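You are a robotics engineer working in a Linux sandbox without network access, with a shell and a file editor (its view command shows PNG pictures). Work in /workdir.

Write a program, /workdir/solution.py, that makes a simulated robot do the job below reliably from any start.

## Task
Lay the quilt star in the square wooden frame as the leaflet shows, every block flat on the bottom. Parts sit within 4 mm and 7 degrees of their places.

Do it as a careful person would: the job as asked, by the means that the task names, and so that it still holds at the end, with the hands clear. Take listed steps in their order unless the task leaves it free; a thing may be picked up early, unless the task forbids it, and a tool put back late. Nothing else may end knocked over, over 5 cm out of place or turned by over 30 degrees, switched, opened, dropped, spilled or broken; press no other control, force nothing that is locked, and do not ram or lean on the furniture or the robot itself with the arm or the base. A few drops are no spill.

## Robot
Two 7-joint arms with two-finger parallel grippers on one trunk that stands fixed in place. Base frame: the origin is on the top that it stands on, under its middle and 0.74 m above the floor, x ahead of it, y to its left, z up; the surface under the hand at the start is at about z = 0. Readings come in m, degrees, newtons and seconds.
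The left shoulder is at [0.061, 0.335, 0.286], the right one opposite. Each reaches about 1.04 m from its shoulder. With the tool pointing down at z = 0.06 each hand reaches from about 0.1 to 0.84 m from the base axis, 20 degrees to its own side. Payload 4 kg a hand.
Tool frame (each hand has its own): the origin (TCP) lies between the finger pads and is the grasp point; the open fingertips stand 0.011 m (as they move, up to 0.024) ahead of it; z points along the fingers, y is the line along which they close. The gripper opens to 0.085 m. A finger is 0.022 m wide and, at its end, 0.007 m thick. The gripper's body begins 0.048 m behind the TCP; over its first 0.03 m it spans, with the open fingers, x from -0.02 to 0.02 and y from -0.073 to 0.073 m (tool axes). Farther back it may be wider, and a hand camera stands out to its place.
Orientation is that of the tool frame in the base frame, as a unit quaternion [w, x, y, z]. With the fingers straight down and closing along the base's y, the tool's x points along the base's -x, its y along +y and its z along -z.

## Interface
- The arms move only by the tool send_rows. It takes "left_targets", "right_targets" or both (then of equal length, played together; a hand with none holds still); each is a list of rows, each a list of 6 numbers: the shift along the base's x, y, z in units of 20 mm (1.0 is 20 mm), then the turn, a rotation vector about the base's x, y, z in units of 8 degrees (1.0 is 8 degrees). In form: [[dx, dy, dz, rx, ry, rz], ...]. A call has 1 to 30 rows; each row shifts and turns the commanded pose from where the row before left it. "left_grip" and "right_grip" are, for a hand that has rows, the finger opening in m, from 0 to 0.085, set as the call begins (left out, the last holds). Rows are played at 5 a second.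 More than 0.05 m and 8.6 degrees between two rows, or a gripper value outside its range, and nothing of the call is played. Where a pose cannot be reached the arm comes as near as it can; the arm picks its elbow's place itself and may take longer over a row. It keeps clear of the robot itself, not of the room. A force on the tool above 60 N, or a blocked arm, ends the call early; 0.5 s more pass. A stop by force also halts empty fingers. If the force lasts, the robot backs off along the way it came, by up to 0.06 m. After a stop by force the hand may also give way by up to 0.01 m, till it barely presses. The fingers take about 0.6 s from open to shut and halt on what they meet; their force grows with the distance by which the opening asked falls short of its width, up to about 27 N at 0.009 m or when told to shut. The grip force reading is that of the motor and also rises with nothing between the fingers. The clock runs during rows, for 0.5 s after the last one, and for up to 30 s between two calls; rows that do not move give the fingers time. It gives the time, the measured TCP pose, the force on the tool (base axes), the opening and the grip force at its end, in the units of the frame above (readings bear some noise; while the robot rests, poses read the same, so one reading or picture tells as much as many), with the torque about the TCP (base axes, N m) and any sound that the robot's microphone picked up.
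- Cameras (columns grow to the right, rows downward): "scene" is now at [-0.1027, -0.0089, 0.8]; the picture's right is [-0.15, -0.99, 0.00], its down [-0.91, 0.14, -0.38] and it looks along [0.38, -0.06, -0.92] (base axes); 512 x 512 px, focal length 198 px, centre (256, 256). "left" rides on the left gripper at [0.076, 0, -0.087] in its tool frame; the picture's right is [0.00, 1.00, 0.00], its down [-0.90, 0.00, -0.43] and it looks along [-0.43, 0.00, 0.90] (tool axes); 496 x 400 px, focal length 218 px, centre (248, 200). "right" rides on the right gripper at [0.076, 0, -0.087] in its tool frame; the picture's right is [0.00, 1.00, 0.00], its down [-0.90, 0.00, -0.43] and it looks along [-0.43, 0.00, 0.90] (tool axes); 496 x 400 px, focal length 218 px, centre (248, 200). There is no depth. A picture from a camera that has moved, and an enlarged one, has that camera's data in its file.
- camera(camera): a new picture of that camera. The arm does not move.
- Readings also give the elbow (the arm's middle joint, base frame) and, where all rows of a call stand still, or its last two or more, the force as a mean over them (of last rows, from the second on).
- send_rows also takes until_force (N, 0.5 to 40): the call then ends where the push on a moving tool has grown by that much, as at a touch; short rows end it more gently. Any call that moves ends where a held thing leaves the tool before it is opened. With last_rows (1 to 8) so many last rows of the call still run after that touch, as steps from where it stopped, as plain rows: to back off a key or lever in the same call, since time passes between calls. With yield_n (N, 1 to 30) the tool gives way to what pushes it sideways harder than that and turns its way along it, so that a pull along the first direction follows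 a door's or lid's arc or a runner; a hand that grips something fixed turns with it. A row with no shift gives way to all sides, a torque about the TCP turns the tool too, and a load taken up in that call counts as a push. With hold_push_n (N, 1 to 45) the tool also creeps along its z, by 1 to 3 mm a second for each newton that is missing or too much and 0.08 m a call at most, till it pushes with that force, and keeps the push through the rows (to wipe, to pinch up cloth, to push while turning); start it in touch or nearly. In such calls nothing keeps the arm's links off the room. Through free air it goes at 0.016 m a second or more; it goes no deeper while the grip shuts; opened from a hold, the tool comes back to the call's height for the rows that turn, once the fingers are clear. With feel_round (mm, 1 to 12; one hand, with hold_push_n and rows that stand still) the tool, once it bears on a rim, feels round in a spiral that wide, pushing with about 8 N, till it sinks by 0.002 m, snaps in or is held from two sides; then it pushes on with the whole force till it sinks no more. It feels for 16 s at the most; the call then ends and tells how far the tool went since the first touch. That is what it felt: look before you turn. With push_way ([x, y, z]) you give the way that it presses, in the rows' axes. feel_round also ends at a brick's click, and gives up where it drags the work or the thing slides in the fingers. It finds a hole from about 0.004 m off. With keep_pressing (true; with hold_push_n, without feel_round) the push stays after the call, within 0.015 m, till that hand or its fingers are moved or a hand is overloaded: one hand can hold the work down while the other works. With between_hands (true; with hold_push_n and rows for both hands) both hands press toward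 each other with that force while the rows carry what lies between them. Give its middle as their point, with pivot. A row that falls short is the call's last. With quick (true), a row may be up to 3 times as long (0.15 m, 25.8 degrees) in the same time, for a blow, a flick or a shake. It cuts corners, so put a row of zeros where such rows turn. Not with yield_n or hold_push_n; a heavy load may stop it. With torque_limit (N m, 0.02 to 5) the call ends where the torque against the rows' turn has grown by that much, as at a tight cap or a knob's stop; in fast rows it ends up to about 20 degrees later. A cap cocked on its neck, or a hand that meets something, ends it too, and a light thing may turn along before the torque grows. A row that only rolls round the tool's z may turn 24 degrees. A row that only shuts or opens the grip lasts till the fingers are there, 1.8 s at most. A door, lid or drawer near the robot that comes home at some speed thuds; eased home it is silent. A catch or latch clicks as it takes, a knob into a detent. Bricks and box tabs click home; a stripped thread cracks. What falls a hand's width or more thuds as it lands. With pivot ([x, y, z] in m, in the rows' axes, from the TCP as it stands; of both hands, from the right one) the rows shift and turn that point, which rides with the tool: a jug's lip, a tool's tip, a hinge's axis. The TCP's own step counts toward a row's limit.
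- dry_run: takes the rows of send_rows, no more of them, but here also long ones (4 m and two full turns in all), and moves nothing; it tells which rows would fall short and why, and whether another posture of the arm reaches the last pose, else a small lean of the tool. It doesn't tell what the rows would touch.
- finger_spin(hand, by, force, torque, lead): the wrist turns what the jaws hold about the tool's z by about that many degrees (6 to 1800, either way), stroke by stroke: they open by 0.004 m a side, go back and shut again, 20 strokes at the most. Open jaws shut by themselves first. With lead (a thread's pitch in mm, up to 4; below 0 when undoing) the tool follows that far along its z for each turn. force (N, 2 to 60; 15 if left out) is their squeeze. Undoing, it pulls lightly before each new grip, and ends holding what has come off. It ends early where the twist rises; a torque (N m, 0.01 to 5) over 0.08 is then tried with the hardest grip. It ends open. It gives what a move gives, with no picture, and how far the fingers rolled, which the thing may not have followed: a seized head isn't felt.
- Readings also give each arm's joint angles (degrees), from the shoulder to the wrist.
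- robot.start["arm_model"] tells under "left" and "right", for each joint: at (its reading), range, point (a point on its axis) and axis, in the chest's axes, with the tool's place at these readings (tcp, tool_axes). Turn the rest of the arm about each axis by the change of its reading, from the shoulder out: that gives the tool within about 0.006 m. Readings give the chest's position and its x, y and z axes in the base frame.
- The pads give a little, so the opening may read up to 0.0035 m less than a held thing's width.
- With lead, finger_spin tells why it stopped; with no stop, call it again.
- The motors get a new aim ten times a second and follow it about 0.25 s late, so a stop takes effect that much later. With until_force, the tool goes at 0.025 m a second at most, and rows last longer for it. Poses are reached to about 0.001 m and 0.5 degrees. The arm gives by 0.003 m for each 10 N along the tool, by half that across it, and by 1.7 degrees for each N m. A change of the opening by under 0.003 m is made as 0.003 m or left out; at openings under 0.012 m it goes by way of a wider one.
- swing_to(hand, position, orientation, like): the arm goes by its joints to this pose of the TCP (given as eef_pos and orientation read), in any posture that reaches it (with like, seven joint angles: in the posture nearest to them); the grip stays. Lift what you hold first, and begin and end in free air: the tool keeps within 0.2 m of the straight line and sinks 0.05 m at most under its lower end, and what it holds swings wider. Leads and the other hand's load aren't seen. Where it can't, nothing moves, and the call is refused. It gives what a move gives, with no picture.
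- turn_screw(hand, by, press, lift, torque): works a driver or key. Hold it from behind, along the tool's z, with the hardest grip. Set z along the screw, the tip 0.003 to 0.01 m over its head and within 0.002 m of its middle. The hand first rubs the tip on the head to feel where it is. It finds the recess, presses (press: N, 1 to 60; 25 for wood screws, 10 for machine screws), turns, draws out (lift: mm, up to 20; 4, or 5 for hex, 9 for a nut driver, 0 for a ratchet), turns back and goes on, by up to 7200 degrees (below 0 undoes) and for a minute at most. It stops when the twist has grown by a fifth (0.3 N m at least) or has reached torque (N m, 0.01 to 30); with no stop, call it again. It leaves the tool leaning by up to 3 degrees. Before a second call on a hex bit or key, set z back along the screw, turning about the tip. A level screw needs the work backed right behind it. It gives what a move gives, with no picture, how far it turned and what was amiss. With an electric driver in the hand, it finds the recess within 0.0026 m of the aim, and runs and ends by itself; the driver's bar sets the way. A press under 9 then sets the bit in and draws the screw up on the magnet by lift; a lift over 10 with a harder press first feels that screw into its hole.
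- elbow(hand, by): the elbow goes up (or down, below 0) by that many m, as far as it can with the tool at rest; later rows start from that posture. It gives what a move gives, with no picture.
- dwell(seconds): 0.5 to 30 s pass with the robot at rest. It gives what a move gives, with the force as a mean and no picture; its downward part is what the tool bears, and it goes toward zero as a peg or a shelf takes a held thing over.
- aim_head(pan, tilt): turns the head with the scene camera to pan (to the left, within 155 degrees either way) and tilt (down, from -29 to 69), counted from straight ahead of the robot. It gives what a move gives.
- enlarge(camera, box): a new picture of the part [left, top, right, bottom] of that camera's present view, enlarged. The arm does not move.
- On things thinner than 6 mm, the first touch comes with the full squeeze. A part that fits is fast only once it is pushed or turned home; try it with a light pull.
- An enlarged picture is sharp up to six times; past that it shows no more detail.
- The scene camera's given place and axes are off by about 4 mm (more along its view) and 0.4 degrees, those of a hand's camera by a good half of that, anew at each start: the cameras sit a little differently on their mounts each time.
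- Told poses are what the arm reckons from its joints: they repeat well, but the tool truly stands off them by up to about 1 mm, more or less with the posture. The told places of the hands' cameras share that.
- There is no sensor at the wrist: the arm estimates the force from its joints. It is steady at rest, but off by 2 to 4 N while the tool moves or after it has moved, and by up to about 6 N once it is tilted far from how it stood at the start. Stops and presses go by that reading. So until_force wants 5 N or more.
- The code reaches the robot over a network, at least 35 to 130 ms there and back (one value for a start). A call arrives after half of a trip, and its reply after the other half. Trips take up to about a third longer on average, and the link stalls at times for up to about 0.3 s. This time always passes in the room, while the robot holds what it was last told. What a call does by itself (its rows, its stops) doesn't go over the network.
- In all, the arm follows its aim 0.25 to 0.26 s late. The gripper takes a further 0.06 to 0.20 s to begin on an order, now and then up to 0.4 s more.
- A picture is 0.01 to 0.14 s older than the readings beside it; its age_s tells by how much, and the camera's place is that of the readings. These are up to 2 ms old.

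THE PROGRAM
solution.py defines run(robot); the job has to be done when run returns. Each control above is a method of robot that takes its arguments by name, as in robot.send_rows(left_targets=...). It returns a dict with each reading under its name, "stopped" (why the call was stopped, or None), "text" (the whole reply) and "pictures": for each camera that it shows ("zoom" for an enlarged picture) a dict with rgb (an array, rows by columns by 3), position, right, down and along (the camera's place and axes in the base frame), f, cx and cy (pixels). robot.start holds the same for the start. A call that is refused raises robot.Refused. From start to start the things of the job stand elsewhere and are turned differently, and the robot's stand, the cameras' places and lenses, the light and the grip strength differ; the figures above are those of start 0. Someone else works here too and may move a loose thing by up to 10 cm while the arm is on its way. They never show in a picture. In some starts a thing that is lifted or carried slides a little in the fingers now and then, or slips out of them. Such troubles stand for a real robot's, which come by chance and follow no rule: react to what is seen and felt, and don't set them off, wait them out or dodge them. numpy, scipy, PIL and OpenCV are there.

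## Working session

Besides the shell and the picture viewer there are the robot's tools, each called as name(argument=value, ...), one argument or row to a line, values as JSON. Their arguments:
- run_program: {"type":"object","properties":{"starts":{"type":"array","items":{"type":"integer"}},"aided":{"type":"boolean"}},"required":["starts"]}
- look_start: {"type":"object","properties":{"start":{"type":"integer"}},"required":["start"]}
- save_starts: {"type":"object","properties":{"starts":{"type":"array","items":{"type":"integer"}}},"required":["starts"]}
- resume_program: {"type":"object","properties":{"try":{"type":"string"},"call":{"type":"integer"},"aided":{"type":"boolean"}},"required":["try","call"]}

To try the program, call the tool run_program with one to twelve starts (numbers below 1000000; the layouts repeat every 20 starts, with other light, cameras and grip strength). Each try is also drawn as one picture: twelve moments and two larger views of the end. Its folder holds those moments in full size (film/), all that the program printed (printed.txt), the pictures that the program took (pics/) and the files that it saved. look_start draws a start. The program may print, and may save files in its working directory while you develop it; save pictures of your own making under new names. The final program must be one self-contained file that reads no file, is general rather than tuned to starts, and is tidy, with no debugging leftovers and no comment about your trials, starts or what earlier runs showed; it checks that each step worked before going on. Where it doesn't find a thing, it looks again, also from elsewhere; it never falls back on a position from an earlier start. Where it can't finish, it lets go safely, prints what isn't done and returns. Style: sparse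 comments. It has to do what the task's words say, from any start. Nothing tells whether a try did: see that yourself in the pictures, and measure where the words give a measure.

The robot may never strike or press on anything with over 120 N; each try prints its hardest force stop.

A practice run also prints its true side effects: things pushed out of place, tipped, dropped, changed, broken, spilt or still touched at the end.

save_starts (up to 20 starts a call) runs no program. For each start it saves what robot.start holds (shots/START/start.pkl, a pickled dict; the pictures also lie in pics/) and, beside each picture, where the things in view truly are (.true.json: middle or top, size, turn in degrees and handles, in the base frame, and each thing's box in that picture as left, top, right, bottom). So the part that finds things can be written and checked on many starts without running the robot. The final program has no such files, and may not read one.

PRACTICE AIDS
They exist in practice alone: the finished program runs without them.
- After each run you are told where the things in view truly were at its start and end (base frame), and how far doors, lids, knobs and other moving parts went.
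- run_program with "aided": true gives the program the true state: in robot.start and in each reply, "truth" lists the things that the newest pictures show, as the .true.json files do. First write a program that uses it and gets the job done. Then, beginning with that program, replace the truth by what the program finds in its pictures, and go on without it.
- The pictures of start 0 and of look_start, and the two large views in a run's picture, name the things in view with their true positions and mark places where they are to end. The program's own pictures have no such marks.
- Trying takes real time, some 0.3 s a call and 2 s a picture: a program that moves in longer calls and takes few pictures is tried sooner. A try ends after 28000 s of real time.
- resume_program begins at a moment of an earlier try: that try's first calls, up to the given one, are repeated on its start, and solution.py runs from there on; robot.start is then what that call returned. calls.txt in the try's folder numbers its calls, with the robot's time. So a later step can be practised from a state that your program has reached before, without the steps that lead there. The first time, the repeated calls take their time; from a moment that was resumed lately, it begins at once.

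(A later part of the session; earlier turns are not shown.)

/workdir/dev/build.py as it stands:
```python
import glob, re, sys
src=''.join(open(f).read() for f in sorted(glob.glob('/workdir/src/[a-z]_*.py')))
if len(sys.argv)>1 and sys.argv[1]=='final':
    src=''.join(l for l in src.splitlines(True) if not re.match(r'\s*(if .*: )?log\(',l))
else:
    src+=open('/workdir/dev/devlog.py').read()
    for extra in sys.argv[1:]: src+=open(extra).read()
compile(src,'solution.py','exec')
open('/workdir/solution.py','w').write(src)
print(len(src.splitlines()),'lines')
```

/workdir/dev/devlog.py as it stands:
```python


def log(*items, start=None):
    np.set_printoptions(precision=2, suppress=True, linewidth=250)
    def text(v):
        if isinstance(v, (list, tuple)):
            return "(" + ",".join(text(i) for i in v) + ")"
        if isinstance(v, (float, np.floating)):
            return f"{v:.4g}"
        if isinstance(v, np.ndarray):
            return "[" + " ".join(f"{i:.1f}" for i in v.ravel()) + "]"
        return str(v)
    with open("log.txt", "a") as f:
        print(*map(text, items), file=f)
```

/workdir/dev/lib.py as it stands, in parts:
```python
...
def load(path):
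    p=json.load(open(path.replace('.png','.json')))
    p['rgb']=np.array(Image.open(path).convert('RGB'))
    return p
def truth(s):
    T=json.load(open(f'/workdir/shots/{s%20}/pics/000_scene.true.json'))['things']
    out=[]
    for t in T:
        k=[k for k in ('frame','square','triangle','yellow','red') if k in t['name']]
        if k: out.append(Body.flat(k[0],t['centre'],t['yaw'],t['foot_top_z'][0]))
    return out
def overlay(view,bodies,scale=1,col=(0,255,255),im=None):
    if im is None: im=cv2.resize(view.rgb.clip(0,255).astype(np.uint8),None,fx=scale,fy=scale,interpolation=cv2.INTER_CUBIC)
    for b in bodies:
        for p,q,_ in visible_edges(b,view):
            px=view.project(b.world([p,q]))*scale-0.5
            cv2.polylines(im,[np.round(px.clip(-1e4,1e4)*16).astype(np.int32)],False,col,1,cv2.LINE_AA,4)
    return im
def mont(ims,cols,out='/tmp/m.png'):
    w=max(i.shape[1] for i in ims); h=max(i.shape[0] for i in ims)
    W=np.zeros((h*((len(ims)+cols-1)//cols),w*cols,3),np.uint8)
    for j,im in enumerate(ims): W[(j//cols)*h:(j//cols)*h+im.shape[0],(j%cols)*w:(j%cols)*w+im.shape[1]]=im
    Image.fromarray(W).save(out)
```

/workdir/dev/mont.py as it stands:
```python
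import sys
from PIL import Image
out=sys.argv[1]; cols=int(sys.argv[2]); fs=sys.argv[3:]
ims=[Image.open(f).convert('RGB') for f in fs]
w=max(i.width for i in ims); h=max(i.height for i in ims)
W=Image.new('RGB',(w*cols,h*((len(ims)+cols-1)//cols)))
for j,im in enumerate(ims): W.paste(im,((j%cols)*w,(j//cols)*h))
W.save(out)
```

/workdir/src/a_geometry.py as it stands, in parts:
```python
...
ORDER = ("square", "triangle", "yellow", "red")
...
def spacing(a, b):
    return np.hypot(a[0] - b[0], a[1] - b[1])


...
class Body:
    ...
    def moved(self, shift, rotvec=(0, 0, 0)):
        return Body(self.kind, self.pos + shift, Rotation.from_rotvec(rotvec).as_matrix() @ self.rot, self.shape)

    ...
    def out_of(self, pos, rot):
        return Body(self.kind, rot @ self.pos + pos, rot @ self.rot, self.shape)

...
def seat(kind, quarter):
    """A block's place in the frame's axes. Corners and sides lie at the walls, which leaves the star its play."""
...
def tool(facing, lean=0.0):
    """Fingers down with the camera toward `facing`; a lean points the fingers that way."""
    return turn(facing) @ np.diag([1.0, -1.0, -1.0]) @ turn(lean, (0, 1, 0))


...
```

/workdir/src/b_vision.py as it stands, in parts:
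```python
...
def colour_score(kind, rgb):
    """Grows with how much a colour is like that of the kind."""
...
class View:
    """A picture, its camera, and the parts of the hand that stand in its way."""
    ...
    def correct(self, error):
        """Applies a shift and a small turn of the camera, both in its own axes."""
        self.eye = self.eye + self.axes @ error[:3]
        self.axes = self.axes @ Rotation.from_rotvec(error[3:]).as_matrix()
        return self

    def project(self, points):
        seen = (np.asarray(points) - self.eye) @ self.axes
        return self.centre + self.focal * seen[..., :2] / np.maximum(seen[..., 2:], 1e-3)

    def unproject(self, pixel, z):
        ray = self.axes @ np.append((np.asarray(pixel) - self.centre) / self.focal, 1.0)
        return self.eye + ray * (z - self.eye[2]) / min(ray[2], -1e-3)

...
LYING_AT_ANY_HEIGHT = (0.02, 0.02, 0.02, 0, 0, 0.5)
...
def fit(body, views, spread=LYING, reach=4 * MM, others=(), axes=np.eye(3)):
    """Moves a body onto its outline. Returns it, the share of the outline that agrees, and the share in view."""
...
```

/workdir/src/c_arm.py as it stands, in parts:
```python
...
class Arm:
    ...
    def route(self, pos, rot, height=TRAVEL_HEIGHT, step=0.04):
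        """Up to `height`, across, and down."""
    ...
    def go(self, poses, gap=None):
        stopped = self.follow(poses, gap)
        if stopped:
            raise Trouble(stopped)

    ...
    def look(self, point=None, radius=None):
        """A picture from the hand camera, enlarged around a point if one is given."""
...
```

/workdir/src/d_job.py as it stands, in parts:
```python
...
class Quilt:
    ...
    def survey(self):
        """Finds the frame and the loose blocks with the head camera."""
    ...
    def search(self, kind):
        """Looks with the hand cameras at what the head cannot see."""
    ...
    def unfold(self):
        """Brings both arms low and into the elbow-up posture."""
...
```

```bash
cd /workdir; ls runs/009_start1 runs/009_start1/film; sed -n 1,75p runs/009_start1/log.txt | grep -v noted | cut -c1-190; echo; grep -v "  go\|seen" runs/009_start3/log.txt | tail -32 | cut -c1-170
```

```text
runs/009_start1:
calls.txt
film
film.png
log.txt
pics
printed.txt
solution.py

runs/009_start1/film:
00_0s.png
01_34s.png
02_60s.png
03_91s.png
04_122s.png
05_158s.png
06_196s.png
07_252s.png
08_323s.png
09_402s.png
10_502s.png
11_597s.png

  go l 1.4 aim [380.0 325.1 210.0] err [-0.4 -0.2 -0.3] [-0.0 -0.0 0.1] F (0.3,-2.4,0.6) gap 0.0851 j7 -163.7 el [0.4 -7.0 -0.7]  
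  go r 2.6 aim [371.2 -60.3 210.0] err [0.4 0.4 -0.1] [-0.1 0.1 0.1] F (0.1,0.1,1.2) gap 0.0851 j7 135.3 el [1.6 -1.9 -0.1]  
swing right 10.2 [490.2 -430.3 169.9] None (-13,26.4,0.4,99.3,-0.3,54.4,0.7)
swing left 19.3 [210.1 620.2 179.9] None (-59.7,12.4,3.8,118.9,-1.1,48.8,1.3)
survey frames (([302.2 45.7 12.7],-3.7,0.86))
choose square [415.2 368.2 12.3] 1 0 ((0.7,0.7,0.7,0.7),(0.7,0.7,0.7,0.7),(2.3,2.3,2.3,2.3),(0.8,0.8,0.8,0.8))
  go l 33.7 aim [283.2 29.5 200.0] err [-0.3 -0.2 -0.8] [0.4 0.2 -0.2] F (-0.5,0.6,0) gap 0.0851 j7 -109.4 el [6.5 4.1 -0.9]  
  go l 36.9 aim [286.0 64.7 160.0] err [0.0 -0.3 0.6] [0.1 -0.0 -0.2] F (1.2,-1.7,-0.4) gap 0.0851 j7 -33.7 el [12.3 8.1 -3.3]  
  go l 40 aim [321.2 61.9 200.0] err [-0.0 0.2 -0.3] [-0.1 0.1 -0.2] F (-0.1,-1.2,0.3) gap 0.0851 j7 44.4 el [21.3 12.0 -10.6]  
calibrated left [0.2 1.1 0.8 2.9 0.4 0.2] [-0.8 -0.5 0.0]
take left [414.4 367.6 36.2] 1 lean 0 cost 0.7 open 0.055
  go l 45.2 aim [414.4 367.6 71.2] err [-0.5 0.3 -0.9] [-0.2 0.1 -0.3] F (1.3,1.1,1.4) gap 0.055 j7 -35.9 el [-0.7 13.7 -3.2]  
  look [-0.9 -2.5 2.9] 0.1 foot 6.7 1 1
  go l 46.8 aim [413.1 365.1 52.9] err [-0.4 0.0 -0.7] [-0.2 0.1 -0.5] F (-0.1,0.1,1.5) gap 0.055 j7 -38.7 el [-0.8 13.3 -2.9]  
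  go l 48.2 aim [413.1 365.1 38.4] err [0.1 0.8 -0.9] [-0.2 0.1 -0.5] F (0.3,0.9,0.5) gap 0.055 j7 -40.6 el [-0.9 12.9 -2.8]  
  go l 49.9 aim [413.1 365.1 38.4] err [-0.1 0.0 0.4] [-0.2 0.1 -0.5] F (1.3,0,3.9) gap 0.0451 j7 -40.5 el [-0.9 12.9 -2.8]  
lay square 0 (((-2.5,-2.5),11),((0,0),3))
  go l 54.1 aim [358.2 95.3 62.8] err [-1.1 -0.7 -0.9] [0.0 0.1 -0.4] F (0,-0.3,0.4) gap 0.0451 j7 -73.9 el [8.7 10.0 -3.0]  
  held [0.3 0.7 -0.7] [0.0 -0.1 -0.2] 1
  frame [-0.2 -0.3 -0.3] 0.05 1 0.51
  go l 55.4 aim [357.7 95.8 61.8] err [-0.2 0.1 -0.5] [-0.1 0.2 -0.2] F (1,-0.9,1) gap 0.0451 j7 -73.9 el [8.6 10.0 -2.9]  
  go l 58.8 aim [360.3 98.1 43.3] err [-0.6 -0.3 3.6] [-0.1 0.2 -0.2] F (0,-0.8,0.5) gap 0.0451 j7 -74.9 el [8.3 9.9 -2.8] stopped in row 13 (left hand): the force on the tool changed by as 
  down [-0.7 -0.4 1.1] -0.19 stopped in row 13 (left hand): the force on the tool changed by as much as was asked; the commanded pose now lies on the row's line, as far along as the tool got
  go l 59.9 aim [359.7 97.8 46.9] err [0.1 0.0 -0.1] [0.0 0.0 0.0] F (0,-0.7,0.5) gap 0.0525 j7 -74.8 el [8.3 9.9 -2.8]  
  go l 61.1 aim [359.7 97.8 66.9] err [-0.1 0.1 0.5] [-0.0 -0.1 0.1] F (0.7,-0.2,-0.1) gap 0.0525 j7 -72.4 el [8.5 10.0 -2.9]  
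  go l 63.1 aim [276.3 46.5 160.0] err [-0.3 0.4 -0.2] [-0.1 -0.2 -0.2] F (1.2,0.5,-0.8) gap 0.0525 j7 -76.6 el [10.4 6.4 -2.3]  
  frame [0.4 0.5 -0.1] -0.07 1 0.92
   seen (square,0) [-0.7 -0.5] -0.2 0.78 1
choose square [337.5 367.1 13.1] -3 1 ((0,0,0),(2.3,2.3,2.3),(0.1,0.1,0.1))
take left [337.5 367.1 36.9] -3 lean 0 cost 0 open 0.055
  go l 66.4 aim [337.5 367.1 71.9] err [-0.1 -0.3 -0.3] [-0.1 0.1 -0.1] F (1.3,-1,1.3) gap 0.055 j7 -35 el [-0.9 11.7 -2.1]  
  look [0.1 -2.3 2.3] -0.3 foot 6.8 1 1
  go l 68 aim [337.1 364.9 52.9] err [0.7 0.2 -0.4] [-0.1 0.0 -0.3] F (0.9,-0.9,1.9) gap 0.055 j7 -39.3 el [-1.0 11.1 -2.0]  
  go l 69.4 aim [337.1 364.9 38.4] err [0.1 -0.3 -0.3] [-0.1 0.1 -0.3] F (1.3,-0.4,0.9) gap 0.055 j7 -43 el [-0.9 10.3 -1.7]  
  go l 71 aim [337.1 364.9 38.4] err [-0.0 -0.4 0.0] [-0.1 0.0 -0.3] F (0.9,-0.2,1.5) gap 0.0454 j7 -43 el [-1.0 10.2 -1.7]  
lay square 1 (((-2.5,-2.5),11),((0,0),3))
  go l 75.4 aim [251.4 102.3 71.3] err [-0.6 0.4 -0.1] [-0.1 -0.2 0.1] F (0.3,-0.1,1.3) gap 0.0454 j7 -16.6 el [15.6 10.6 -6.0]  
  held [0.3 0.0 -0.4] [-0.0 -0.1 0.1] 1
  frame [0.1 -0.1 -0.2] -0.01 0.98 0.31
  go l 76.8 aim [251.6 102.6 70.8] err [0.3 0.0 -0.1] [0.0 -0.1 0.1] F (0.8,0,1.6) gap 0.0451 j7 -16.5 el [15.6 10.7 -5.9]  
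  go l 80.7 aim [249.3 105.2 43.3] err [0.2 -0.2 3.2] [0.0 -0.1 0.1] F (1.3,-1.1,1) gap 0.0451 j7 -22.6 el [15.1 10.9 -5.9] stopped in row 16 (left hand): the force on the tool changed by as
  down [-0.2 -0.3 0.7] 0.09 stopped in row 16 (left hand): the force on the tool changed by as much as was asked; the commanded pose now lies on the row's line, as far along as the tool got
  go l 81.7 aim [249.5 105.0 46.5] err [0.0 0.0 -0.1] [0.0 0.0 0.0] F (1.5,-0.8,0.3) gap 0.0525 j7 -22.6 el [15.1 10.9 -5.9]  
  go l 82.9 aim [249.5 105.0 66.5] err [0.0 0.2 0.0] [-0.1 -0.1 -0.0] F (0.9,0.2,-2.8) gap 0.0525 j7 -18 el [15.5 10.7 -6.0]  
  go l 84.7 aim [303.2 70.1 160.0] err [-0.1 -0.1 0.0] [-0.2 0.0 -0.1] F (0,-0.2,0.6) gap 0.0525 j7 2 el [16.8 11.1 -6.7]  
  frame [-0.5 -0.2 -0.0] 0.02 1 0.91
   seen (square,0) [-1.4 -0.2] -0.3 0.98 0.9
   seen (square,1) [0.1 -0.0] 0 1 0.9
choose square [490.9 367.8 12.5] -2 3 ((2.3,2.3),(0.1,0.1))
take left [490.9 367.8 36.4] 88 lean 0 cost 0.1 open 0.055
  go l 91.1 aim [490.9 367.8 71.4] err [1.5 -0.5 -0.8] [0.2 0.1 -0.3] F (-0.2,-1.4,1.7) gap 0.055 j7 -99.1 el [-0.4 6.0 -0.6]  
  look [-1.6 -2.3 2.6] -0.2 foot 6.6 1 1
  go l 92.7 aim [489.2 365.2 52.9] err [1.0 -0.8 -1.0] [0.2 0.1 -0.1] F (0.3,0.3,-0.3) gap 0.055 j7 -100.1 el [-0.4 5.8 -0.6]  
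  go l 94.1 aim [489.2 365.2 38.4] err [1.1 -1.0 0.0] [0.2 0.1 -0.1] F (1.1,0.5,0.7) gap 0.055 j7 -100.6 el [-0.3 5.7 -0.6]  
  go l 95.8 aim [489.2 365.2 38.4] err [1.2 -1.1 0.0] [0.3 0.2 -0.1] F (0.8,0.9,0.1) gap 0.0451 j7 -100.7 el [-0.3 5.6 -0.5]  
lay square 3 (((-2.5,-2.5),11),((0,0),3))
  go l 100.6 aim [350.5 -12.0 71.4] err [0.9 -0.1 -0.2] [-0.1 -0.3 -0.1] F (1,-0.8,1.3) gap 0.0451 j7 -78.8 el [10.3 7.9 -3.1]  
  held [0.7 0.7 -0.7] [0.0 -0.1 0.1] 1

   noted red [334.2 -293.1 20.4] 80.9 1
   noted red [257.7 -284.9 20.2] 85.7 1
   noted red [487.1 -309.3 21.4] 81.9 0.91
take right [226.0 -429.0 33.2] -46 lean -20 cost 17.7 open 0.0418
  look [11.3 -8.9 15.4] 0.2 foot 19.1 0.71 1
  found again [223.0 -419.5 14.8] 134.5 1
aside [374.0 -396.0 14.5] 45 0.5 585 80
choose triangle [376.1 -397.5 14.6] 45 3 ((0))
take right [376.1 -397.5 40.2] 45 lean 0 cost 0 open 0.0418
  look [-1.0 0.7 0.5] 0.2 foot 6.5 0.99 1
lay triangle 3 (((0,0),20),((-2.5,-0),11),((0,0),3))
  held [-0.6 -1.4 -0.5] [-0.0 -0.2 0.2] 0.95
  frame [1.3 2.1 -0.1] -0.18 1 0.62
  down [0.4 -1.3 0.6] 0 stopped in row 19 (right hand): the force on the tool changed by as much as was asked; the commanded pose now lies on the row's line, as far along
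  frame [-0.4 0.3 -0.1] 0.09 0.99 0.92
choose yellow [415.5 154.4 16.0] 91 0 ((0,0,0,0),(0,0,0,0),(0,0,0,0),(0,0,0,0))
take right [415.5 154.4 46.1] 114 lean 0 cost 0 open 0.0419
  look [-2.6 -0.3 2.2] -0.5 foot 5.7 1 1
lay yellow 0 (((-3.75,-2),20),((-2.5,-1.5),11),((0,-0.5),3))
  held [-0.3 -1.1 0.3] [-0.1 -0.0 -0.1] 1
  frame [0.3 -0.3 -0.2] 0.01 0.99 0.73
  down [1.2 -1.4 -0.1] 0.07 None
  frame [-0.3 -0.2 -0.3] -0.05 0.99 0.8
choose triangle [481.5 -61.9 22.2] 93 0 ((25.1))
survey frames (([417.3 -64.0 15.3],2.8,0.93))
   noted yellow [337.8 154.1 17.1] 87.2 1
   noted yellow [118.1 84.6 14.3] 67.3 0.98
   noted yellow [492.3 154.4 16.5] 87.9 0.93
   noted red [411.0 -301.5 20.3] 85 1
   noted red [334.2 -293.1 20.4] 80.9 1
   noted red [257.6 -284.8 20.3] 85.7 1
   noted red [487.1 -309.3 21.4] 81.9 0.91
```

View /workdir/runs/009_start1/film.png

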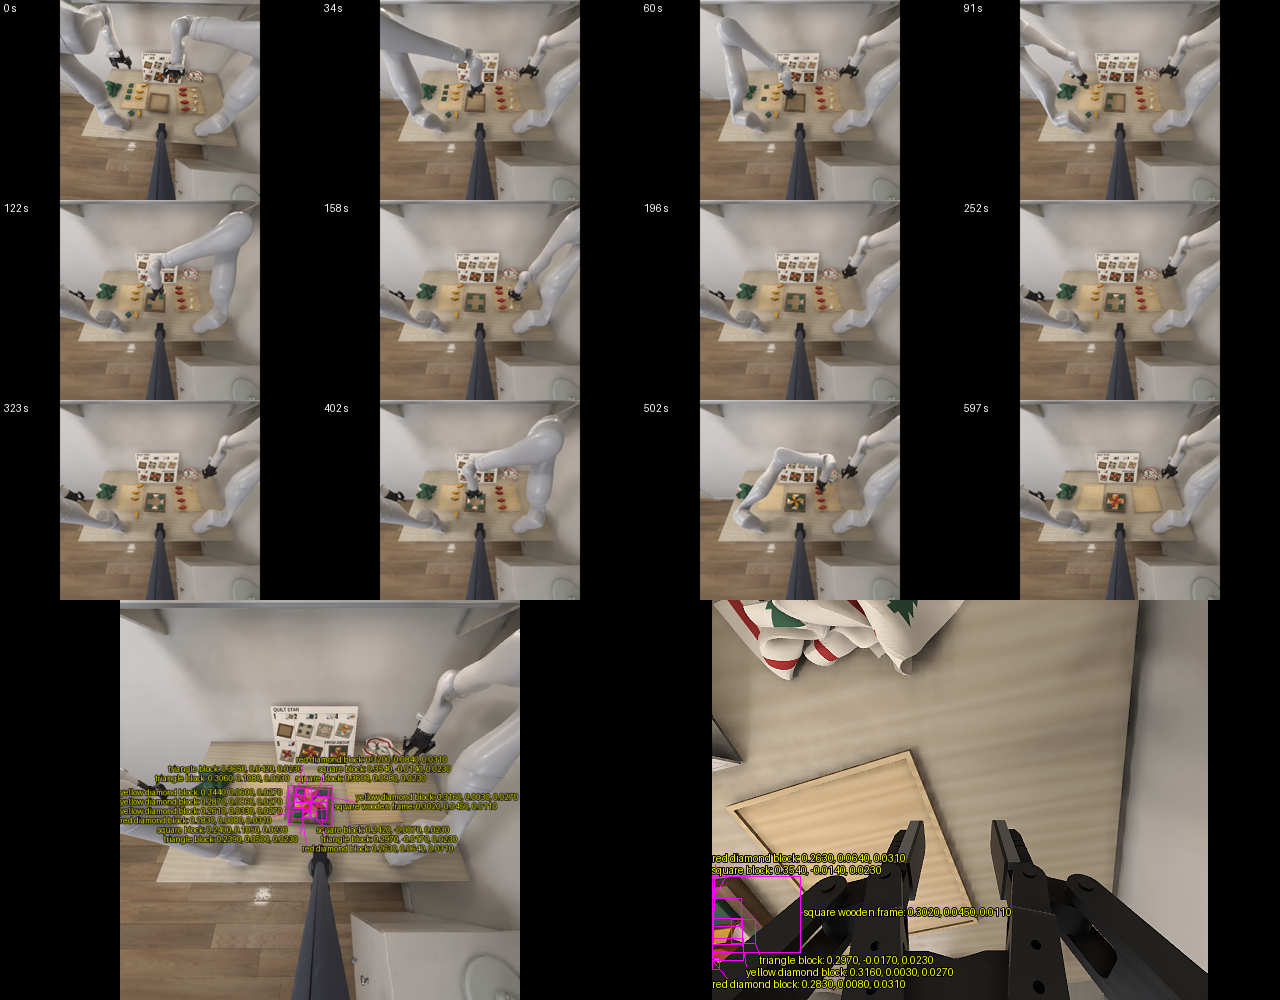

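```bash
cd /workdir && cat > dev/brief.sh <<'EOF'
grep -v "  go\|   seen\|noted\|^lay\|^$" $1/log.txt | sed 's/stopped in row \([0-9]*\).*changed by.*/touch\1/' | cut -c1-${2:-150}
EOF
bash dev/brief.sh runs/009_start1 | grep -v "^  frame\|^choose" | sed -n 14,200p; grep seen runs/009_start1/log.txt | tail -16;  echo; grep "seen (tri" runs/009_start3/log.txt | tail -9; grep "go r" runs/009_start[13]/log.txt | sed 's/.*aim \(\[[^]]*\]\).*j7 \([^ ]*\) el \(\[[^]]*\]\).*/\1 \2 \3/' | awk 'NR%14==0'
```

```text
  look [-1.6 -2.3 2.6] -0.2 foot 6.6 1 1
  held [0.7 0.7 -0.7] [0.0 -0.1 0.1] 1
  down [-0.0 0.7 0.6] -0.04 touch16
calibrated right [1.2 2.1 2.0 -0.4 2.7 1.2] [-0.6 0.1 0.1]
take right [171.9 294.1 36.3] -43 lean 0 cost 2.3 open 0.055
  look [0.6 0.9 -3.3] 0.2 foot 0.6 1 1
  held [0.8 -1.0 -0.5] [0.0 -0.0 -0.3] 1
  down [0.1 0.4 0.9] 0.2 touch15
take right [333.1 -321.2 38.1] -40 lean 0 cost 0 open 0.0418
  look [1.5 -2.3 10.3] -0.7 foot 14.3 0.7 1
  found again [330.4 -320.8 16.8] -39.9 0.9778
  held [-0.9 0.5 -0.0] [-0.0 -0.2 -0.3] 0.91
  down [-0.2 -0.6 0.2] 0.06 None
take right [401.9 -326.8 37.3] -85 lean 0 cost 0.1 open 0.0418
  look [-2.8 -9.0 16.8] -0.5 foot 19.9 0.81 1
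FAIL right [399.1 -335.7 54.1] -86 0
TROUBLE the grip missed
survey frames (([301.5 44.7 12.5],86.5,0.91))
take left [240.6 -305.1 38.4] -41 lean 0 cost 0.7 open 0.0418
  look [-1.8 1.1 2.7] 0.1 foot 7 1 1
  held [0.6 0.4 -0.6] [0.0 -0.1 0.1] 0.97
  down [0.4 0.4 1.1] -0.08 touch19
take right [478.7 -322.8 36.9] 91 lean 0 cost 0.9 open 0.0418
  look [-3.9 11.9 16.4] 0.6 foot 19.3 0.78 1
FAIL right [474.8 -310.8 53.4] 91 0
TROUBLE the grip missed
survey frames (([301.7 44.7 12.3],-3.5,0.92))
take right [401.8 -326.8 37.4] 94 lean 0 cost 0.9 open 0.0418
  look [-4.6 3.3 4.9] 0.1 foot 8.2 0.96 1
  held [-0.4 -0.6 0.1] [0.1 -0.3 0.0] 0.9
  down [0.1 0.7 0.2] -0.2 touch20
take right [479.0 -322.9 36.6] -89 lean 0 cost 0.2 open 0.0418
  look [-4.2 -9.5 18.2] 0.6 foot 20.7 0.8 1
FAIL right [474.8 -332.3 54.8] -89 0
TROUBLE the grip missed
survey frames (([301.5 44.7 12.5],86.5,0.89))
take right [479.1 -322.9 36.6] 91 lean 0 cost 15.9 open 0.0418
  look [-4.2 12.0 17.0] 0.5 foot 19.4 0.8 1
FAIL right [474.9 -310.9 53.6] 91 0
TROUBLE the grip missed
survey frames (([301.5 44.7 12.6],86.5,0.88))
take right [478.9 -322.9 36.7] -89 lean 0 cost 15.9 open 0.0418
  look [-4.1 -9.3 18.2] 0.7 foot 20.7 0.84 1
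FAIL right [474.8 -332.2 54.9] -88 0
TROUBLE the grip missed
survey frames (([301.5 44.8 12.5],86.5,0.87))
survey frames (([301.5 44.7 12.6],-3.5,0.91))
take right [478.9 -325.0 34.7] -89 lean -10 cost 1.7 open 0.0418
  look [-3.6 -15.3 19.9] 0.5 foot 22.5 0.74 1
  found again [472.3 -320.4 14.3] -88.5 0.9556
aside [410.0 -300.0 14.5] 121 0.2 663 81
take right [409.4 -301.9 39.8] -58 lean 0 cost 0 open 0.0418
  look [-1.0 -1.2 1.3] -0 foot 7 1 1
  held [0.2 1.0 -0.7] [0.0 -0.2 -1.0] 0.99
  down [-0.9 -0.5 0.9] -0.05 touch20
take right [338.4 254.2 45.8] 110 lean 0 cost 0 open 0.0419
  look [-2.4 -2.0 2.1] -0.1 foot 5.3 1 1
  held [-1.3 0.4 0.2] [0.0 -0.0 -0.3] 1
  down [0.2 -0.1 -0.3] 0.39 None
take right [170.3 218.9 44.5] 38 lean 0 cost 0 open 0.0419
  look [0.2 -0.3 -2.2] 0.1 foot -0.4 1 1
  held [0.3 0.1 0.2] [0.0 0.0 -0.7] 1
  down [-1.1 0.9 0.1] 0.1 touch22
take left [415.1 254.4 45.8] -66 lean 0 cost 0.7 open 0.0419
  look [-2.4 -2.2 2.8] -0.3 foot 5.9 1 1
  held [0.0 0.3 -0.1] [0.1 -0.0 -0.1] 0.99
  down [-0.4 0.2 0.4] -0.08 touch25
take left [501.2 214.5 46.6] -79 lean 0 cost 0 open 0.0419
  look [-2.9 -1.8 2.2] -0.1 foot 6.1 0.98 1
  held [-0.1 0.6 -0.1] [0.0 -0.0 -0.0] 0.83
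  down [0.9 0.0 0.2] -0.1 touch26
take left [408.2 -201.7 52.7] -78 lean 0 cost 0 open 0.0419
  look [-4.5 1.1 3.8] 0.1 foot 6 1 1
  held [0.2 0.3 0.2] [0.0 -0.0 -0.0] 1
  down [-0.0 -0.3 0.0] 0.08 touch24
take left [318.9 -213.9 52.8] 248 lean 0 cost 0 open 0.0419
  look [-3.7 1.5 3.7] 0.4 foot 5.9 1 1
  held [-0.6 0.7 0.1] [0.1 -0.0 -0.1] 1
  down [0.2 0.4 -0.1] -0.05 touch30
take left [242.1 -218.0 53.5] -62 lean 0 cost 0 open 0.0419
  look [-2.6 1.3 3.2] 0.1 foot 6.1 1 1
  held [0.2 0.3 -0.1] [0.0 -0.0 0.2] 0.83
  down [0.4 0.4 0.3] 0.06 touch2
take left [471.8 -205.0 53.4] 249 lean 0 cost 0.5 open 0.0419
  look [-5.0 1.0 3.2] 0.2 foot 6 1 1
  held [-0.2 0.8 0.3] [0.1 -0.1 -0.2] 0.78
  SLID [0.3 0.8 -0.4] [0.7 -1.4 -0.3] 0.77
  down [-0.5 -1.0 1.0] -0.12 touch30
   seen (square,0) [-1.0 0.0] 0.1 1 0.74
   seen (square,1) [0.1 0.1] -0.1 1 0.44
   seen (square,3) [0.2 -0.7] -0.4 0.87 0.86
   seen (square,2) [0.1 -0.2] 0 0.95 0.69
   seen (triangle,3) [0.5 -0.4] -0.1 1 0.53
   seen (triangle,0) [0.4 0.1] -0.1 1 0.53
   seen (triangle,2) [0.5 -0.0] 0.1 1 0.28
   seen (triangle,1) [-0.4 0.1] 0.3 1 0.27
   seen (yellow,0) [1.0 0.4] 0.4 0.97 0.53
   seen (yellow,2) [-0.1 -0.9] -0.4 1 0.73
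   seen (yellow,1) [-0.1 0.6] -1 0.88 0.72
   seen (yellow,3) [1.7 0.8] 1 0.96 0.76
   seen (red,0) [-0.7 -0.6] -0.7 0.98 0.75
   seen (red,1) [0.2 0.3] 0.2 0.97 0.73
   seen (red,2) [0.2 -0.9] 0.2 0.94 0.59
   seen (red,3) [-0.6 -1.0] -0.7 1 1

   seen (triangle,0) [0.3 -0.3] 0 0.89 1
   seen (triangle,1) [0.3 -0.8] -0 1 1
   seen (triangle,2) [-0.2 0.5] 0.2 0.84 1
   seen (triangle,0) [0.4 -0.1] 0 0.74 1
   seen (triangle,3) [0.2 -2.0] -0.1 0.75 1
   seen (triangle,1) [0.3 -1.1] 0.1 1 1
   seen (triangle,2) [-0.3 0.7] 0.3 0.9 1
   seen (triangle,0) [0.3 -2.9] -0 1 0.53
   seen (triangle,3) [-0.0 -1.5] -0 0.95 1
[299.3 20.9 160.0] 7.7 [9.5 -5.4 -2.0]
[399.1 -335.7 54.1] -75.6 [0.1 1.3 0.0]
[238.9 48.1 73.1] 0.1 [7.3 -3.2 -1.1]
[474.9 -310.9 53.6] 67.6 [0.5 -7.2 -0.9]
[407.8 -296.4 46.2] 58.6 [1.7 -6.6 -0.7]
[338.4 254.2 80.8] 32.1 [6.9 -3.0 -1.8]
[263.7 31.2 89.0] -30.8 [4.1 -2.2 -0.4]
[171.8 201.5 32.4] -34.7 [-0.9 0.2 -0.0]
[364.8 -122.1 45.4] -21.9 [-0.9 1.3 -0.1]
[261.4 -102.7 51.4] 31.1 [2.0 -1.8 -0.1]
[490.0 -430.0 170.0] 10.4 [0.9 3.7 -0.2]
[395.8 -412.9 40.1] 94.8 [-0.3 -1.1 0.0]
[226.0 -429.0 68.2] 25 [6.4 8.0 -1.7]
[420.9 -126.0 44.9] -3.3 [-3.0 5.7 -0.7]
[490.0 -430.0 170.0] 18.5 [2.2 7.6 -1.1]
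```

```bash
cd /workdir && grep -n "enlarge" runs/009_start1/calls.txt | sed -n 17,30p | cut -c1-120; ls runs/009_start1/pics | grep -c png; du -sh runs/009_start1; df -h /workdir | tail -1
```

```text
68:68 121.7 s enlarge
70:70 124.8 s enlarge
73:73 131.2 s enlarge
79:79 141.2 s enlarge
86:86 150.4 s enlarge
89:89 155.1 s enlarge
96:96 164.3 s enlarge
103:103 174.7 s enlarge
106:106 178.5 s enlarge
112:112 187.2 s enlarge
113:113 187.3 s enlarge
114:114 187.4 s enlarge
118:118 205.3 s enlarge
124:124 214.4 s enlarge
103
30M	runs/009_start1
/dev/vda        252G  1.6G   80G   2% /
```

```bash
cd /workdir && ls runs/009_start1/pics | grep png | tr '\n' ' ' | cut -c300-800; cat > dev/t6.py <<'EOF'
import sys; sys.path.insert(0,'/workdir/dev')
from lib import *
E=np.array([1.2,2.1,2.0,-0.4,2.7,1.2])*1e-3
T=[b for b in truth(1) if b.kind=='triangle']
ims=[]
for n,i in ((79,1),(106,2)):
    f=glob.glob(f'/workdir/runs/009_start1/pics/{n:03d}_*.png')[0]
    v=View(load(f)).correct(E)
    c=v.unproject(v.size/2,0.015); b0=min(T,key=lambda b:spacing(b.pos,c))
    b,q,sh=fit(b0.moved([.003,-.002,-.003]),[v],LYING_AT_ANY_HEIGHT,6e-3)
    print(n,(b.pos-b0.pos).round(4),q)
    ims+= [load(f)['rgb'],overlay(v,[b])]
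    g=np.clip((colour_score('triangle',v.rgb)-1.5)*255,0,255).astype(np.uint8); ims.append(np.dstack([g]*3))
mont(ims,3)
EOF
python3 dev/t6.py
```

```text
ng 083_zoom.png 085_zoom.png 089_zoom.png 096_zoom.png 097_right.png 104_zoom.png 107_zoom.png 108_right.png 115_zoom.png 116_right.png 123_zoom.png 126_zoom.png 133_zoom.png 134_zoom.png 135_zoom.png 140_zoom.png 147_zoom.png 148_left.png 155_zoom.png 160_zoom.png 166_zoom.png 167_zoom.png 168_zoom.png 172_zoom.png 179_zoom.png 180_right.png 186_zoom.png 190_zoom.png 196_zoom.png 197_zoom.png 198_zoom.png 202_zoom.png 208_zoom.png 209_zoom.png 210_zoom.png 214_zoom.png 220_zoom.png 221_zoom.png Traceback (most recent call last):
  File "/workdir/dev/t6.py", line 7, in <module>
    f=glob.glob(f'/workdir/runs/009_start1/pics/{n:03d}_*.png')[0]
      ~~~~~~~~~~~~~~~~~~~~~~~~~~~~~~~~~~~~~~~~~~~~~~~~~~~~~~~~~^^^
IndexError: list index out of range
```

View /tmp/m.png

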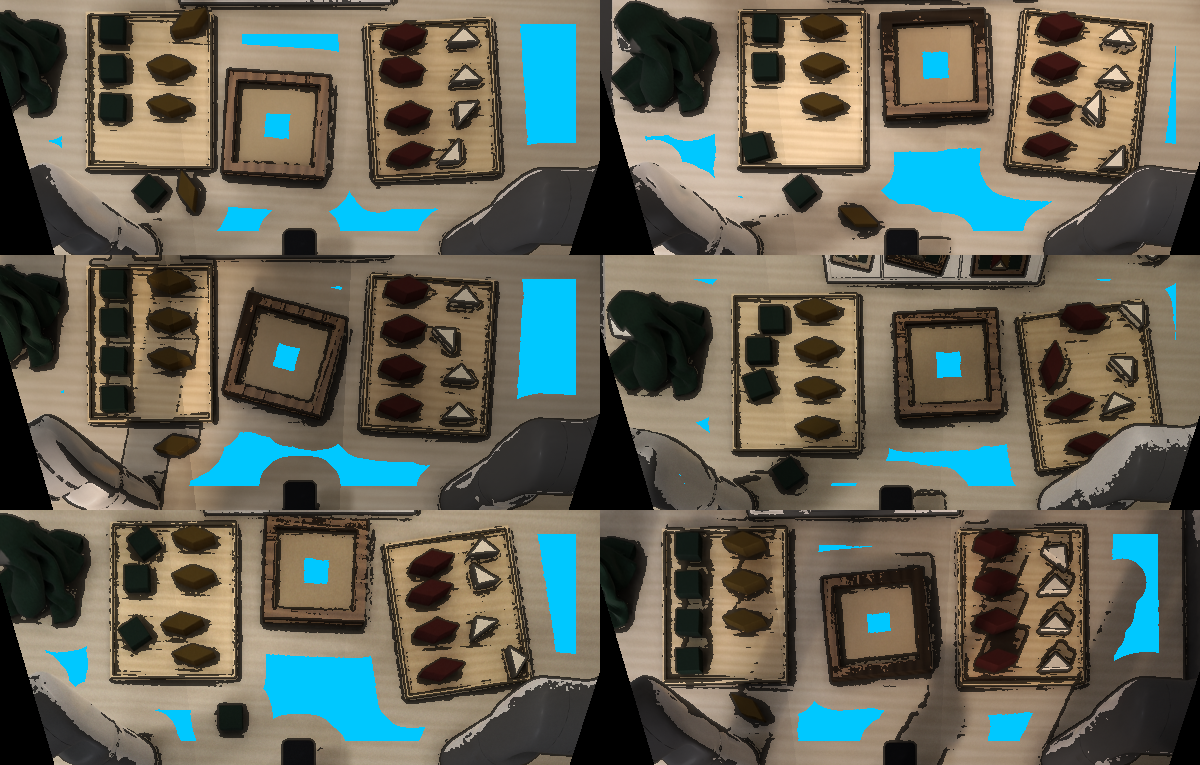

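```bash
cd /workdir && sed -i 's/((79,1),(106,2))/((126,1),(160,2))/' dev/t6.py && python3 dev/t6.py
```

```text
126 [ 0.0011 -0.0118  0.014 ] 0.7982456140350878
160 [-0.0007  0.0011  0.0026] 0.9433962264150944
```

View /tmp/m.png

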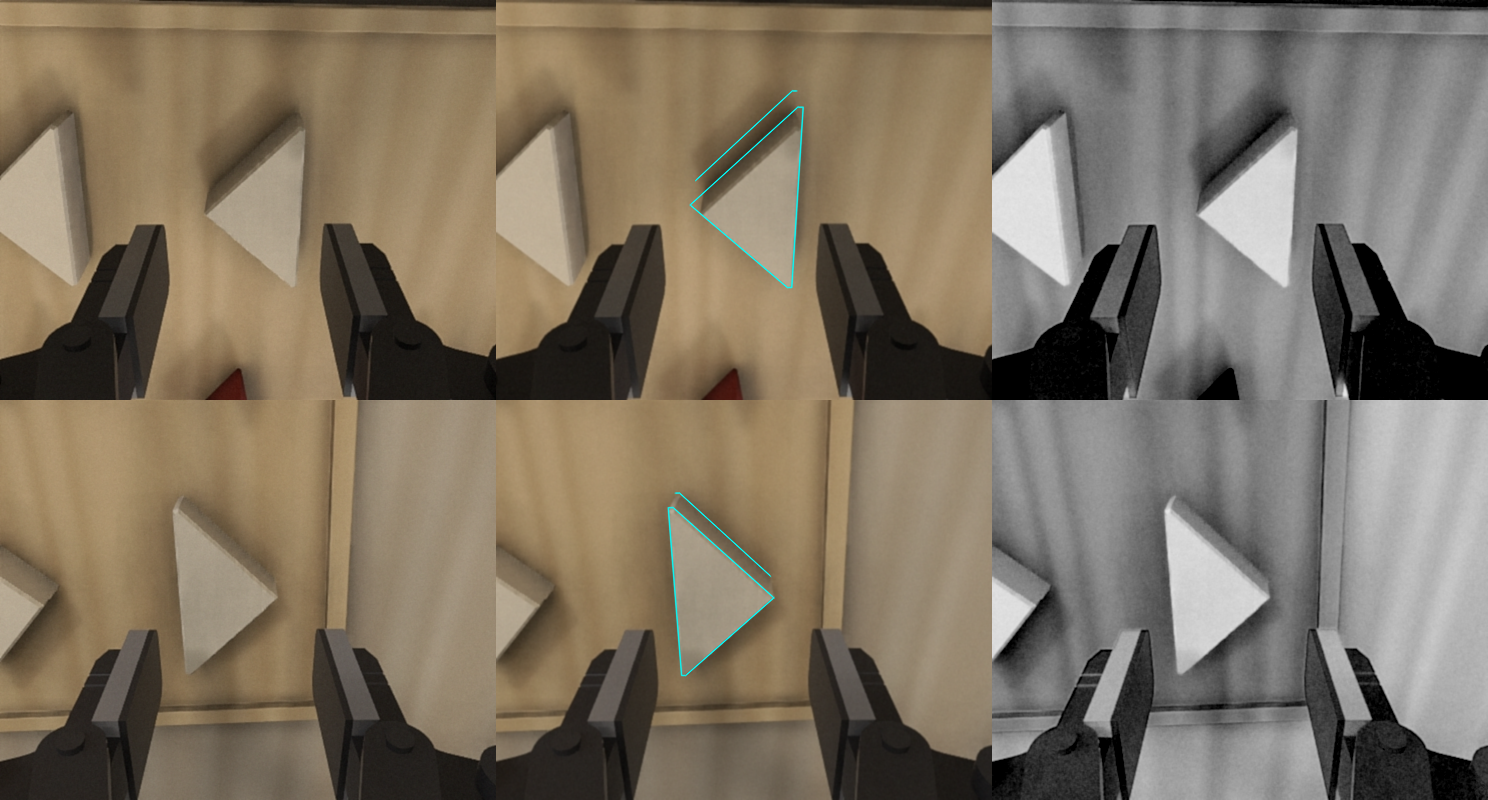

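```bash
cd /workdir && python3 - <<'EOF'
import re,numpy as np
for s in (1,3):
    L=open(f'runs/009_start{s}/log.txt').read().split('\n')
    for i,l in enumerate(L):
        if l.startswith('lay'):
            g=[x for x in L[i:i+9] if x.startswith('  go')][:3]
            o=[]
            for x in g:
                m=re.search(r'aim \[(.*?)\] err (\[.*?\]) \[.* (.*?)\] F',x); o.append((np.array(m[1].split(),float),m[2],m[3]))
            print(s,l.split()[1][:3],g[0][5],o[0][1],'move',(o[1][0]-o[0][0]).round(1),o[1][1],'then',o[2][1],'yaw',o[0][2],o[2][2])
EOF
```

```text
1 squ l [-1.1 -0.7 -0.9] move [-0.5  0.5 -1. ] [-0.2 0.1 -0.5] then [-0.6 -0.3 3.6] yaw -0.4 -0.2
1 squ l [-0.6 0.4 -0.1] move [ 0.2  0.3 -0.5] [0.3 0.0 -0.1] then [0.2 -0.2 3.2] yaw 0.1 0.1
1 squ l [0.9 -0.1 -0.2] move [-0.7  0.8 -0.4] [1.2 -0.3 0.0] then [0.6 -0.0 3.0] yaw -0.1 -0.0
1 squ r [-1.3 -0.9 -0.5] move [ 1.  -0.2 -0.7] [-1.4 -0.9 -0.2] then [-0.2 -0.4 3.4] yaw 0.1 0.2
1 tri r [-1.5 -1.4 0.1] move [0.5 0.4 0.2] [-0.8 -1.9 0.5] then [-0.5 0.1 2.7] yaw -0.3 0.1
1 tri l [0.5 0.2 2.1] move [ 0.2  0.6 -0.9] [1.1 0.8 2.1] then [0.3 0.3 3.6] yaw 0.0 -0.1
1 tri r [-1.9 -1.2 0.4] move [-0.1  0.2 -0.2] [-1.6 -1.6 0.9] then [-0.2 -0.7 2.7] yaw 0.1 -0.2
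1 tri r [0.3 -1.1 0.4] move [-0.9  1.  -0.9] [0.2 -0.8 0.0] then [0.4 -1.0 3.4] yaw 0.1 -0.1
1 yel r [0.4 -0.5 -0.5] move [1.4 1.1 0.9] [0.5 -0.9 -0.2] then [0.9 -0.5 2.2] yaw 0.1 0.4
1 yel r [0.9 -1.3 -1.2] move [-0.1  0.   0. ] [0.9 -1.2 -1.1] then [0.7 -0.5 2.6] yaw -0.1 0.1
1 yel l [-0.6 -0.6 -0.2] move [ 1.4 -0.3 -0.4] [-0.1 0.1 -0.2] then [0.4 0.0 2.9] yaw -0.4 -0.1
1 yel l [0.1 -0.7 -0.5] move [ 0.4 -0.2 -0.3] [-0.1 -0.4 0.2] then [0.0 -0.9 2.8] yaw -0.0 -0.1
1 red l [0.2 0.9 -0.3] move [0.4 0.1 0.3] [-0.1 0.9 -0.3] then [0.9 0.2 2.5] yaw 0.0 0.1
1 red l [-0.7 0.5 -0.3] move [0.9 0.  0.4] [-0.6 0.4 -0.8] then [-0.2 0.2 2.4] yaw -0.1 -0.1
1 red l [-1.3 0.1 -0.3] move [ 0.2  1.6 -0.3] [-0.4 -0.2 -0.1] then [-0.6 -0.4 0.6] yaw 0.1 0.1
1 red l [-1.0 0.0 -0.5] move [ 0.5  1.2 -0.2] [-1.2 0.4 -0.1] then [-0.9 0.7 2.4] yaw 0.2 -0.1
3 squ l [0.8 -1.2 -0.5] move [ 0.5  1.  -0.7] [0.1 -0.6 0.3] then [0.1 -1.0 3.1] yaw 0.3 0.2
3 squ l [-0.0 -0.4 -0.1] move [ 0.7  1.  -0.8] [0.9 0.0 0.0] then [0.2 -0.3 2.8] yaw -0.2 0.2
3 squ r [0.5 0.6 1.2] move [-0.2 -1.8 -0.6] [0.8 1.2 1.3] then [0.6 0.9 3.1] yaw 0.2 0.3
3 squ r [0.2 -0.8 -0.3] move [-0.2 -1.1 -0.4] [0.4 0.3 -0.0] then [0.8 -0.1 3.0] yaw -0.1 -0.0
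3 tri r [-0.5 0.3 0.6] move [-1.2  0.7  0.3] [-0.5 -0.4 0.4] then [-1.6 0.7 6.1] yaw -0.1 -0.1
3 tri l [0.3 1.0 0.6] move [-0.7  0.2  0. ] [1.1 0.8 0.9] then [1.6 -0.0 2.6] yaw -0.2 -0.3
3 tri r [0.5 -0.6 0.5] move [ 0.8  1.9 -0.1] [1.1 -0.5 0.8] then [0.7 -0.6 2.5] yaw 0.3 0.3
3 tri r [2.0 -1.1 1.2] move [ 0.4 -2.   0.4] [2.0 -1.4 1.6] then [0.4 -1.0 2.2] yaw 0.5 -0.1
3 tri r [-1.7 -1.2 0.0] move [ 1.8  0.7 -0.6] [-1.3 -0.3 -0.2] then [-1.2 -0.3 3.1] yaw 0.1 0.0
3 yel r [1.0 -1.7 0.6] move [ 1.4 -0.8  0.2] [0.7 -1.0 -0.3] then [1.3 -1.0 2.4] yaw -0.0 0.1
```

```bash
cd /workdir && cat > dev/t7.py <<'EOF'
import sys; sys.path.insert(0,'/workdir/dev')
from lib import *
p=load('start0/pics/000_left.png'); q=load('shots/0/pics/000_left.png')
v=View(q); fr=truth(0)[0]
b,a,sh=fit(fr,[v],LYING_AT_ANY_HEIGHT,8e-3); print(b.pos,b.yaw,a,sh,p['rgb'].shape)
c=v.project(b.pos).astype(int)
k=5
im=cv2.resize(p['rgb'],None,fx=k,fy=k,interpolation=cv2.INTER_NEAREST)
for kind in ORDER:
    for qu in range(4):
        s=seat(kind,qu).out_of(b.pos,b.rot); u=v.project(s.pos)*k
        cv2.circle(im,(int(u[0]),int(u[1])),4,(0,255,255),-1)
mont([im[max(0,(c[1]-100)*k):(c[1]+90)*k,max(0,(c[0]-115)*k):(c[0]+115)*k]],1)
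EOF
python3 dev/t7.py
```

```text
[ 0.33948915 -0.09003447  0.01041818] 110.67938222018806 0.8809523809523809 0.6176470588235294 (400, 496, 3)
```

View /tmp/m.png

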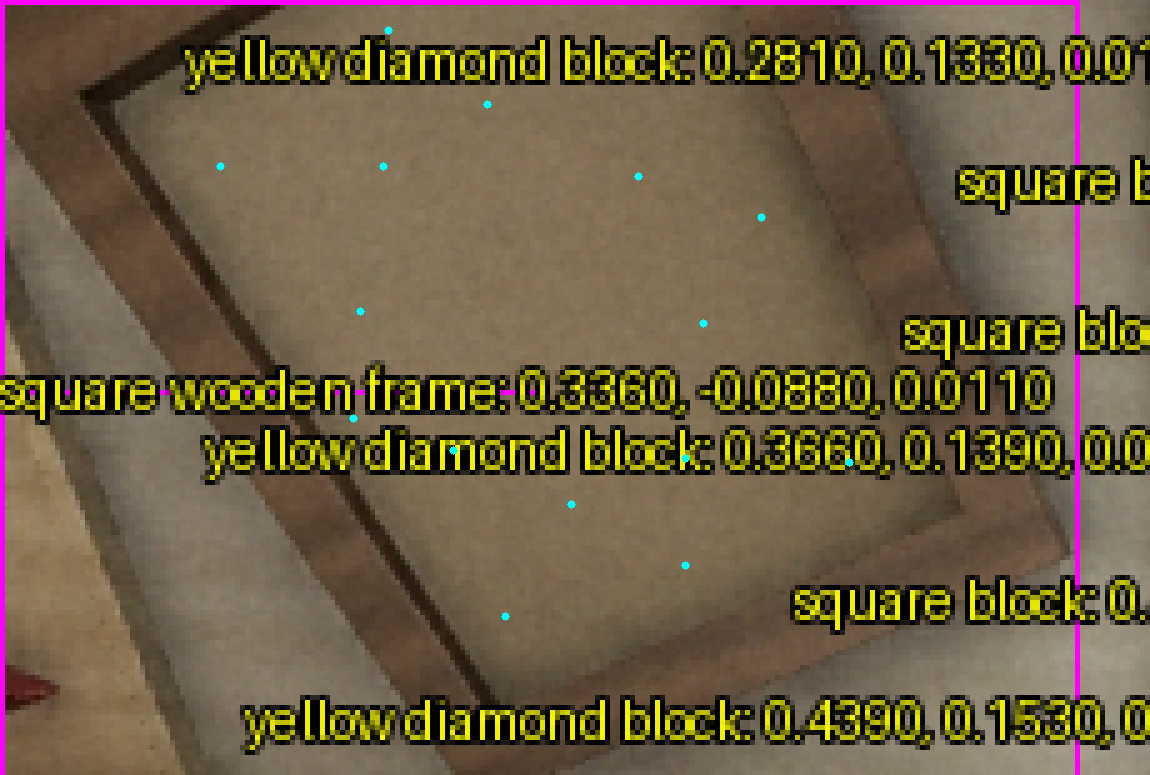

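```bash
cd /workdir && cat > /tmp/leaf.py <<'EOF'


def run(robot):
    q = Quilt(robot); q.unfold(); q.survey()
    box = q.head_view.box(np.array([0.58, q.frame.pos[1]-0.1, 0.05]), 0.16)
    robot.enlarge(camera="scene", box=box)
    a = q.arms[1]
    for y in (-0.1,):
        a.go(a.route(np.array([0.44, q.frame.pos[1]+y, 0.12]), tool(0, 45)))
        a.look()
        a.look(np.array([0.58, q.frame.pos[1]+y, 0.06]), 0.07)
EOF
python3 dev/build.py /tmp/leaf.py
```

```text
1238 lines
```

run_program(
  starts=[1],
  aided=true,
)

```text
start 1: the program ran to its end; ended at 35 s after 13 calls; force stops 0; side effects: none; picture: runs/010_start1/film.png
truly, at the start (base frame, m): square wooden frame middle [0.302, 0.046, 0.011], turned 176.0 degrees; square block middle [0.174, 0.296, 0.009], turned -133.0 degrees; square block middle [0.337, 0.366, 0.015], turned -93.0 degrees; square block middle [0.413, 0.366, 0.015], turned -89.0 degrees; square block middle [0.489, 0.366, 0.015], turned -92.0 degrees; triangle block middle [0.239, -0.303, 0.015], turned 139.0 degrees; triangle block middle [0.331, -0.319, 0.015], turned -40.0 degrees; triangle block middle [0.398, -0.324, 0.015], turned -86.0 degrees; triangle block middle [0.474, -0.32, 0.015], turned -89.0 degrees; yellow diamond block middle [0.172, 0.22, 0.013], turned -165.0 degrees; yellow diamond block middle [0.337, 0.253, 0.019], turned -93.0 degrees; yellow diamond block middle [0.413, 0.253, 0.019], turned -89.0 degrees; yellow diamond block middle [0.499, 0.214, 0.019], turned -56.0 degrees; red diamond block middle [0.24, -0.216, 0.023], turned -85.0 degrees; red diamond block middle [0.316, -0.212, 0.023], turned -90.0 degrees; red diamond block middle [0.405, -0.2, 0.023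], turned 80.0 degrees
truly, at the end (base frame, m): square wooden frame middle [0.302, 0.046, 0.011], turned 176.0 degrees; square block middle [0.174, 0.296, 0.009], turned -133.0 degrees; square block middle [0.337, 0.366, 0.015], turned -93.0 degrees; square block middle [0.413, 0.366, 0.015], turned -89.0 degrees; square block middle [0.489, 0.366, 0.015], turned -92.0 degrees; triangle block middle [0.398, -0.324, 0.015], turned -86.0 degrees; triangle block middle [0.474, -0.32, 0.015], turned -89.0 degrees; yellow diamond block middle [0.172, 0.22, 0.013], turned -165.0 degrees; yellow diamond block middle [0.337, 0.253, 0.019], turned -93.0 degrees; yellow diamond block middle [0.413, 0.253, 0.019], turned -89.0 degrees; yellow diamond block middle [0.499, 0.214, 0.019], turned -56.0 degrees; red diamond block middle [0.405, -0.2, 0.023], turned 80.0 degrees; red diamond block middle [0.468, -0.203, 0.023], turned -89.0 degrees; quilt star leaflet middle [0.645, 0.027, 0.133], turned -90.0 degrees; red and cream block tray middle [0.357, -0.265, 0.005], turned -87.0 degrees; green t-shirt middle [0.428, 0.56, 0.035], its own corners (two of the hem, then the upper outer ends) [[0.331, 0.539, 0.002], [0.421, 0.525, 0.001], [0.5, 0.489, 0.001], [0.394, 0.658, 0.001]], the middle of its top edge [0.526, 0.599, 0.008], 22% lying open
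```

```bash
cd /workdir && D=$(ls -d runs/* | tail -1); python3 dev/mont.py /tmp/m.png 3 $(ls $D/pics/*.png | tail -3)
```

```text
(no output)
```

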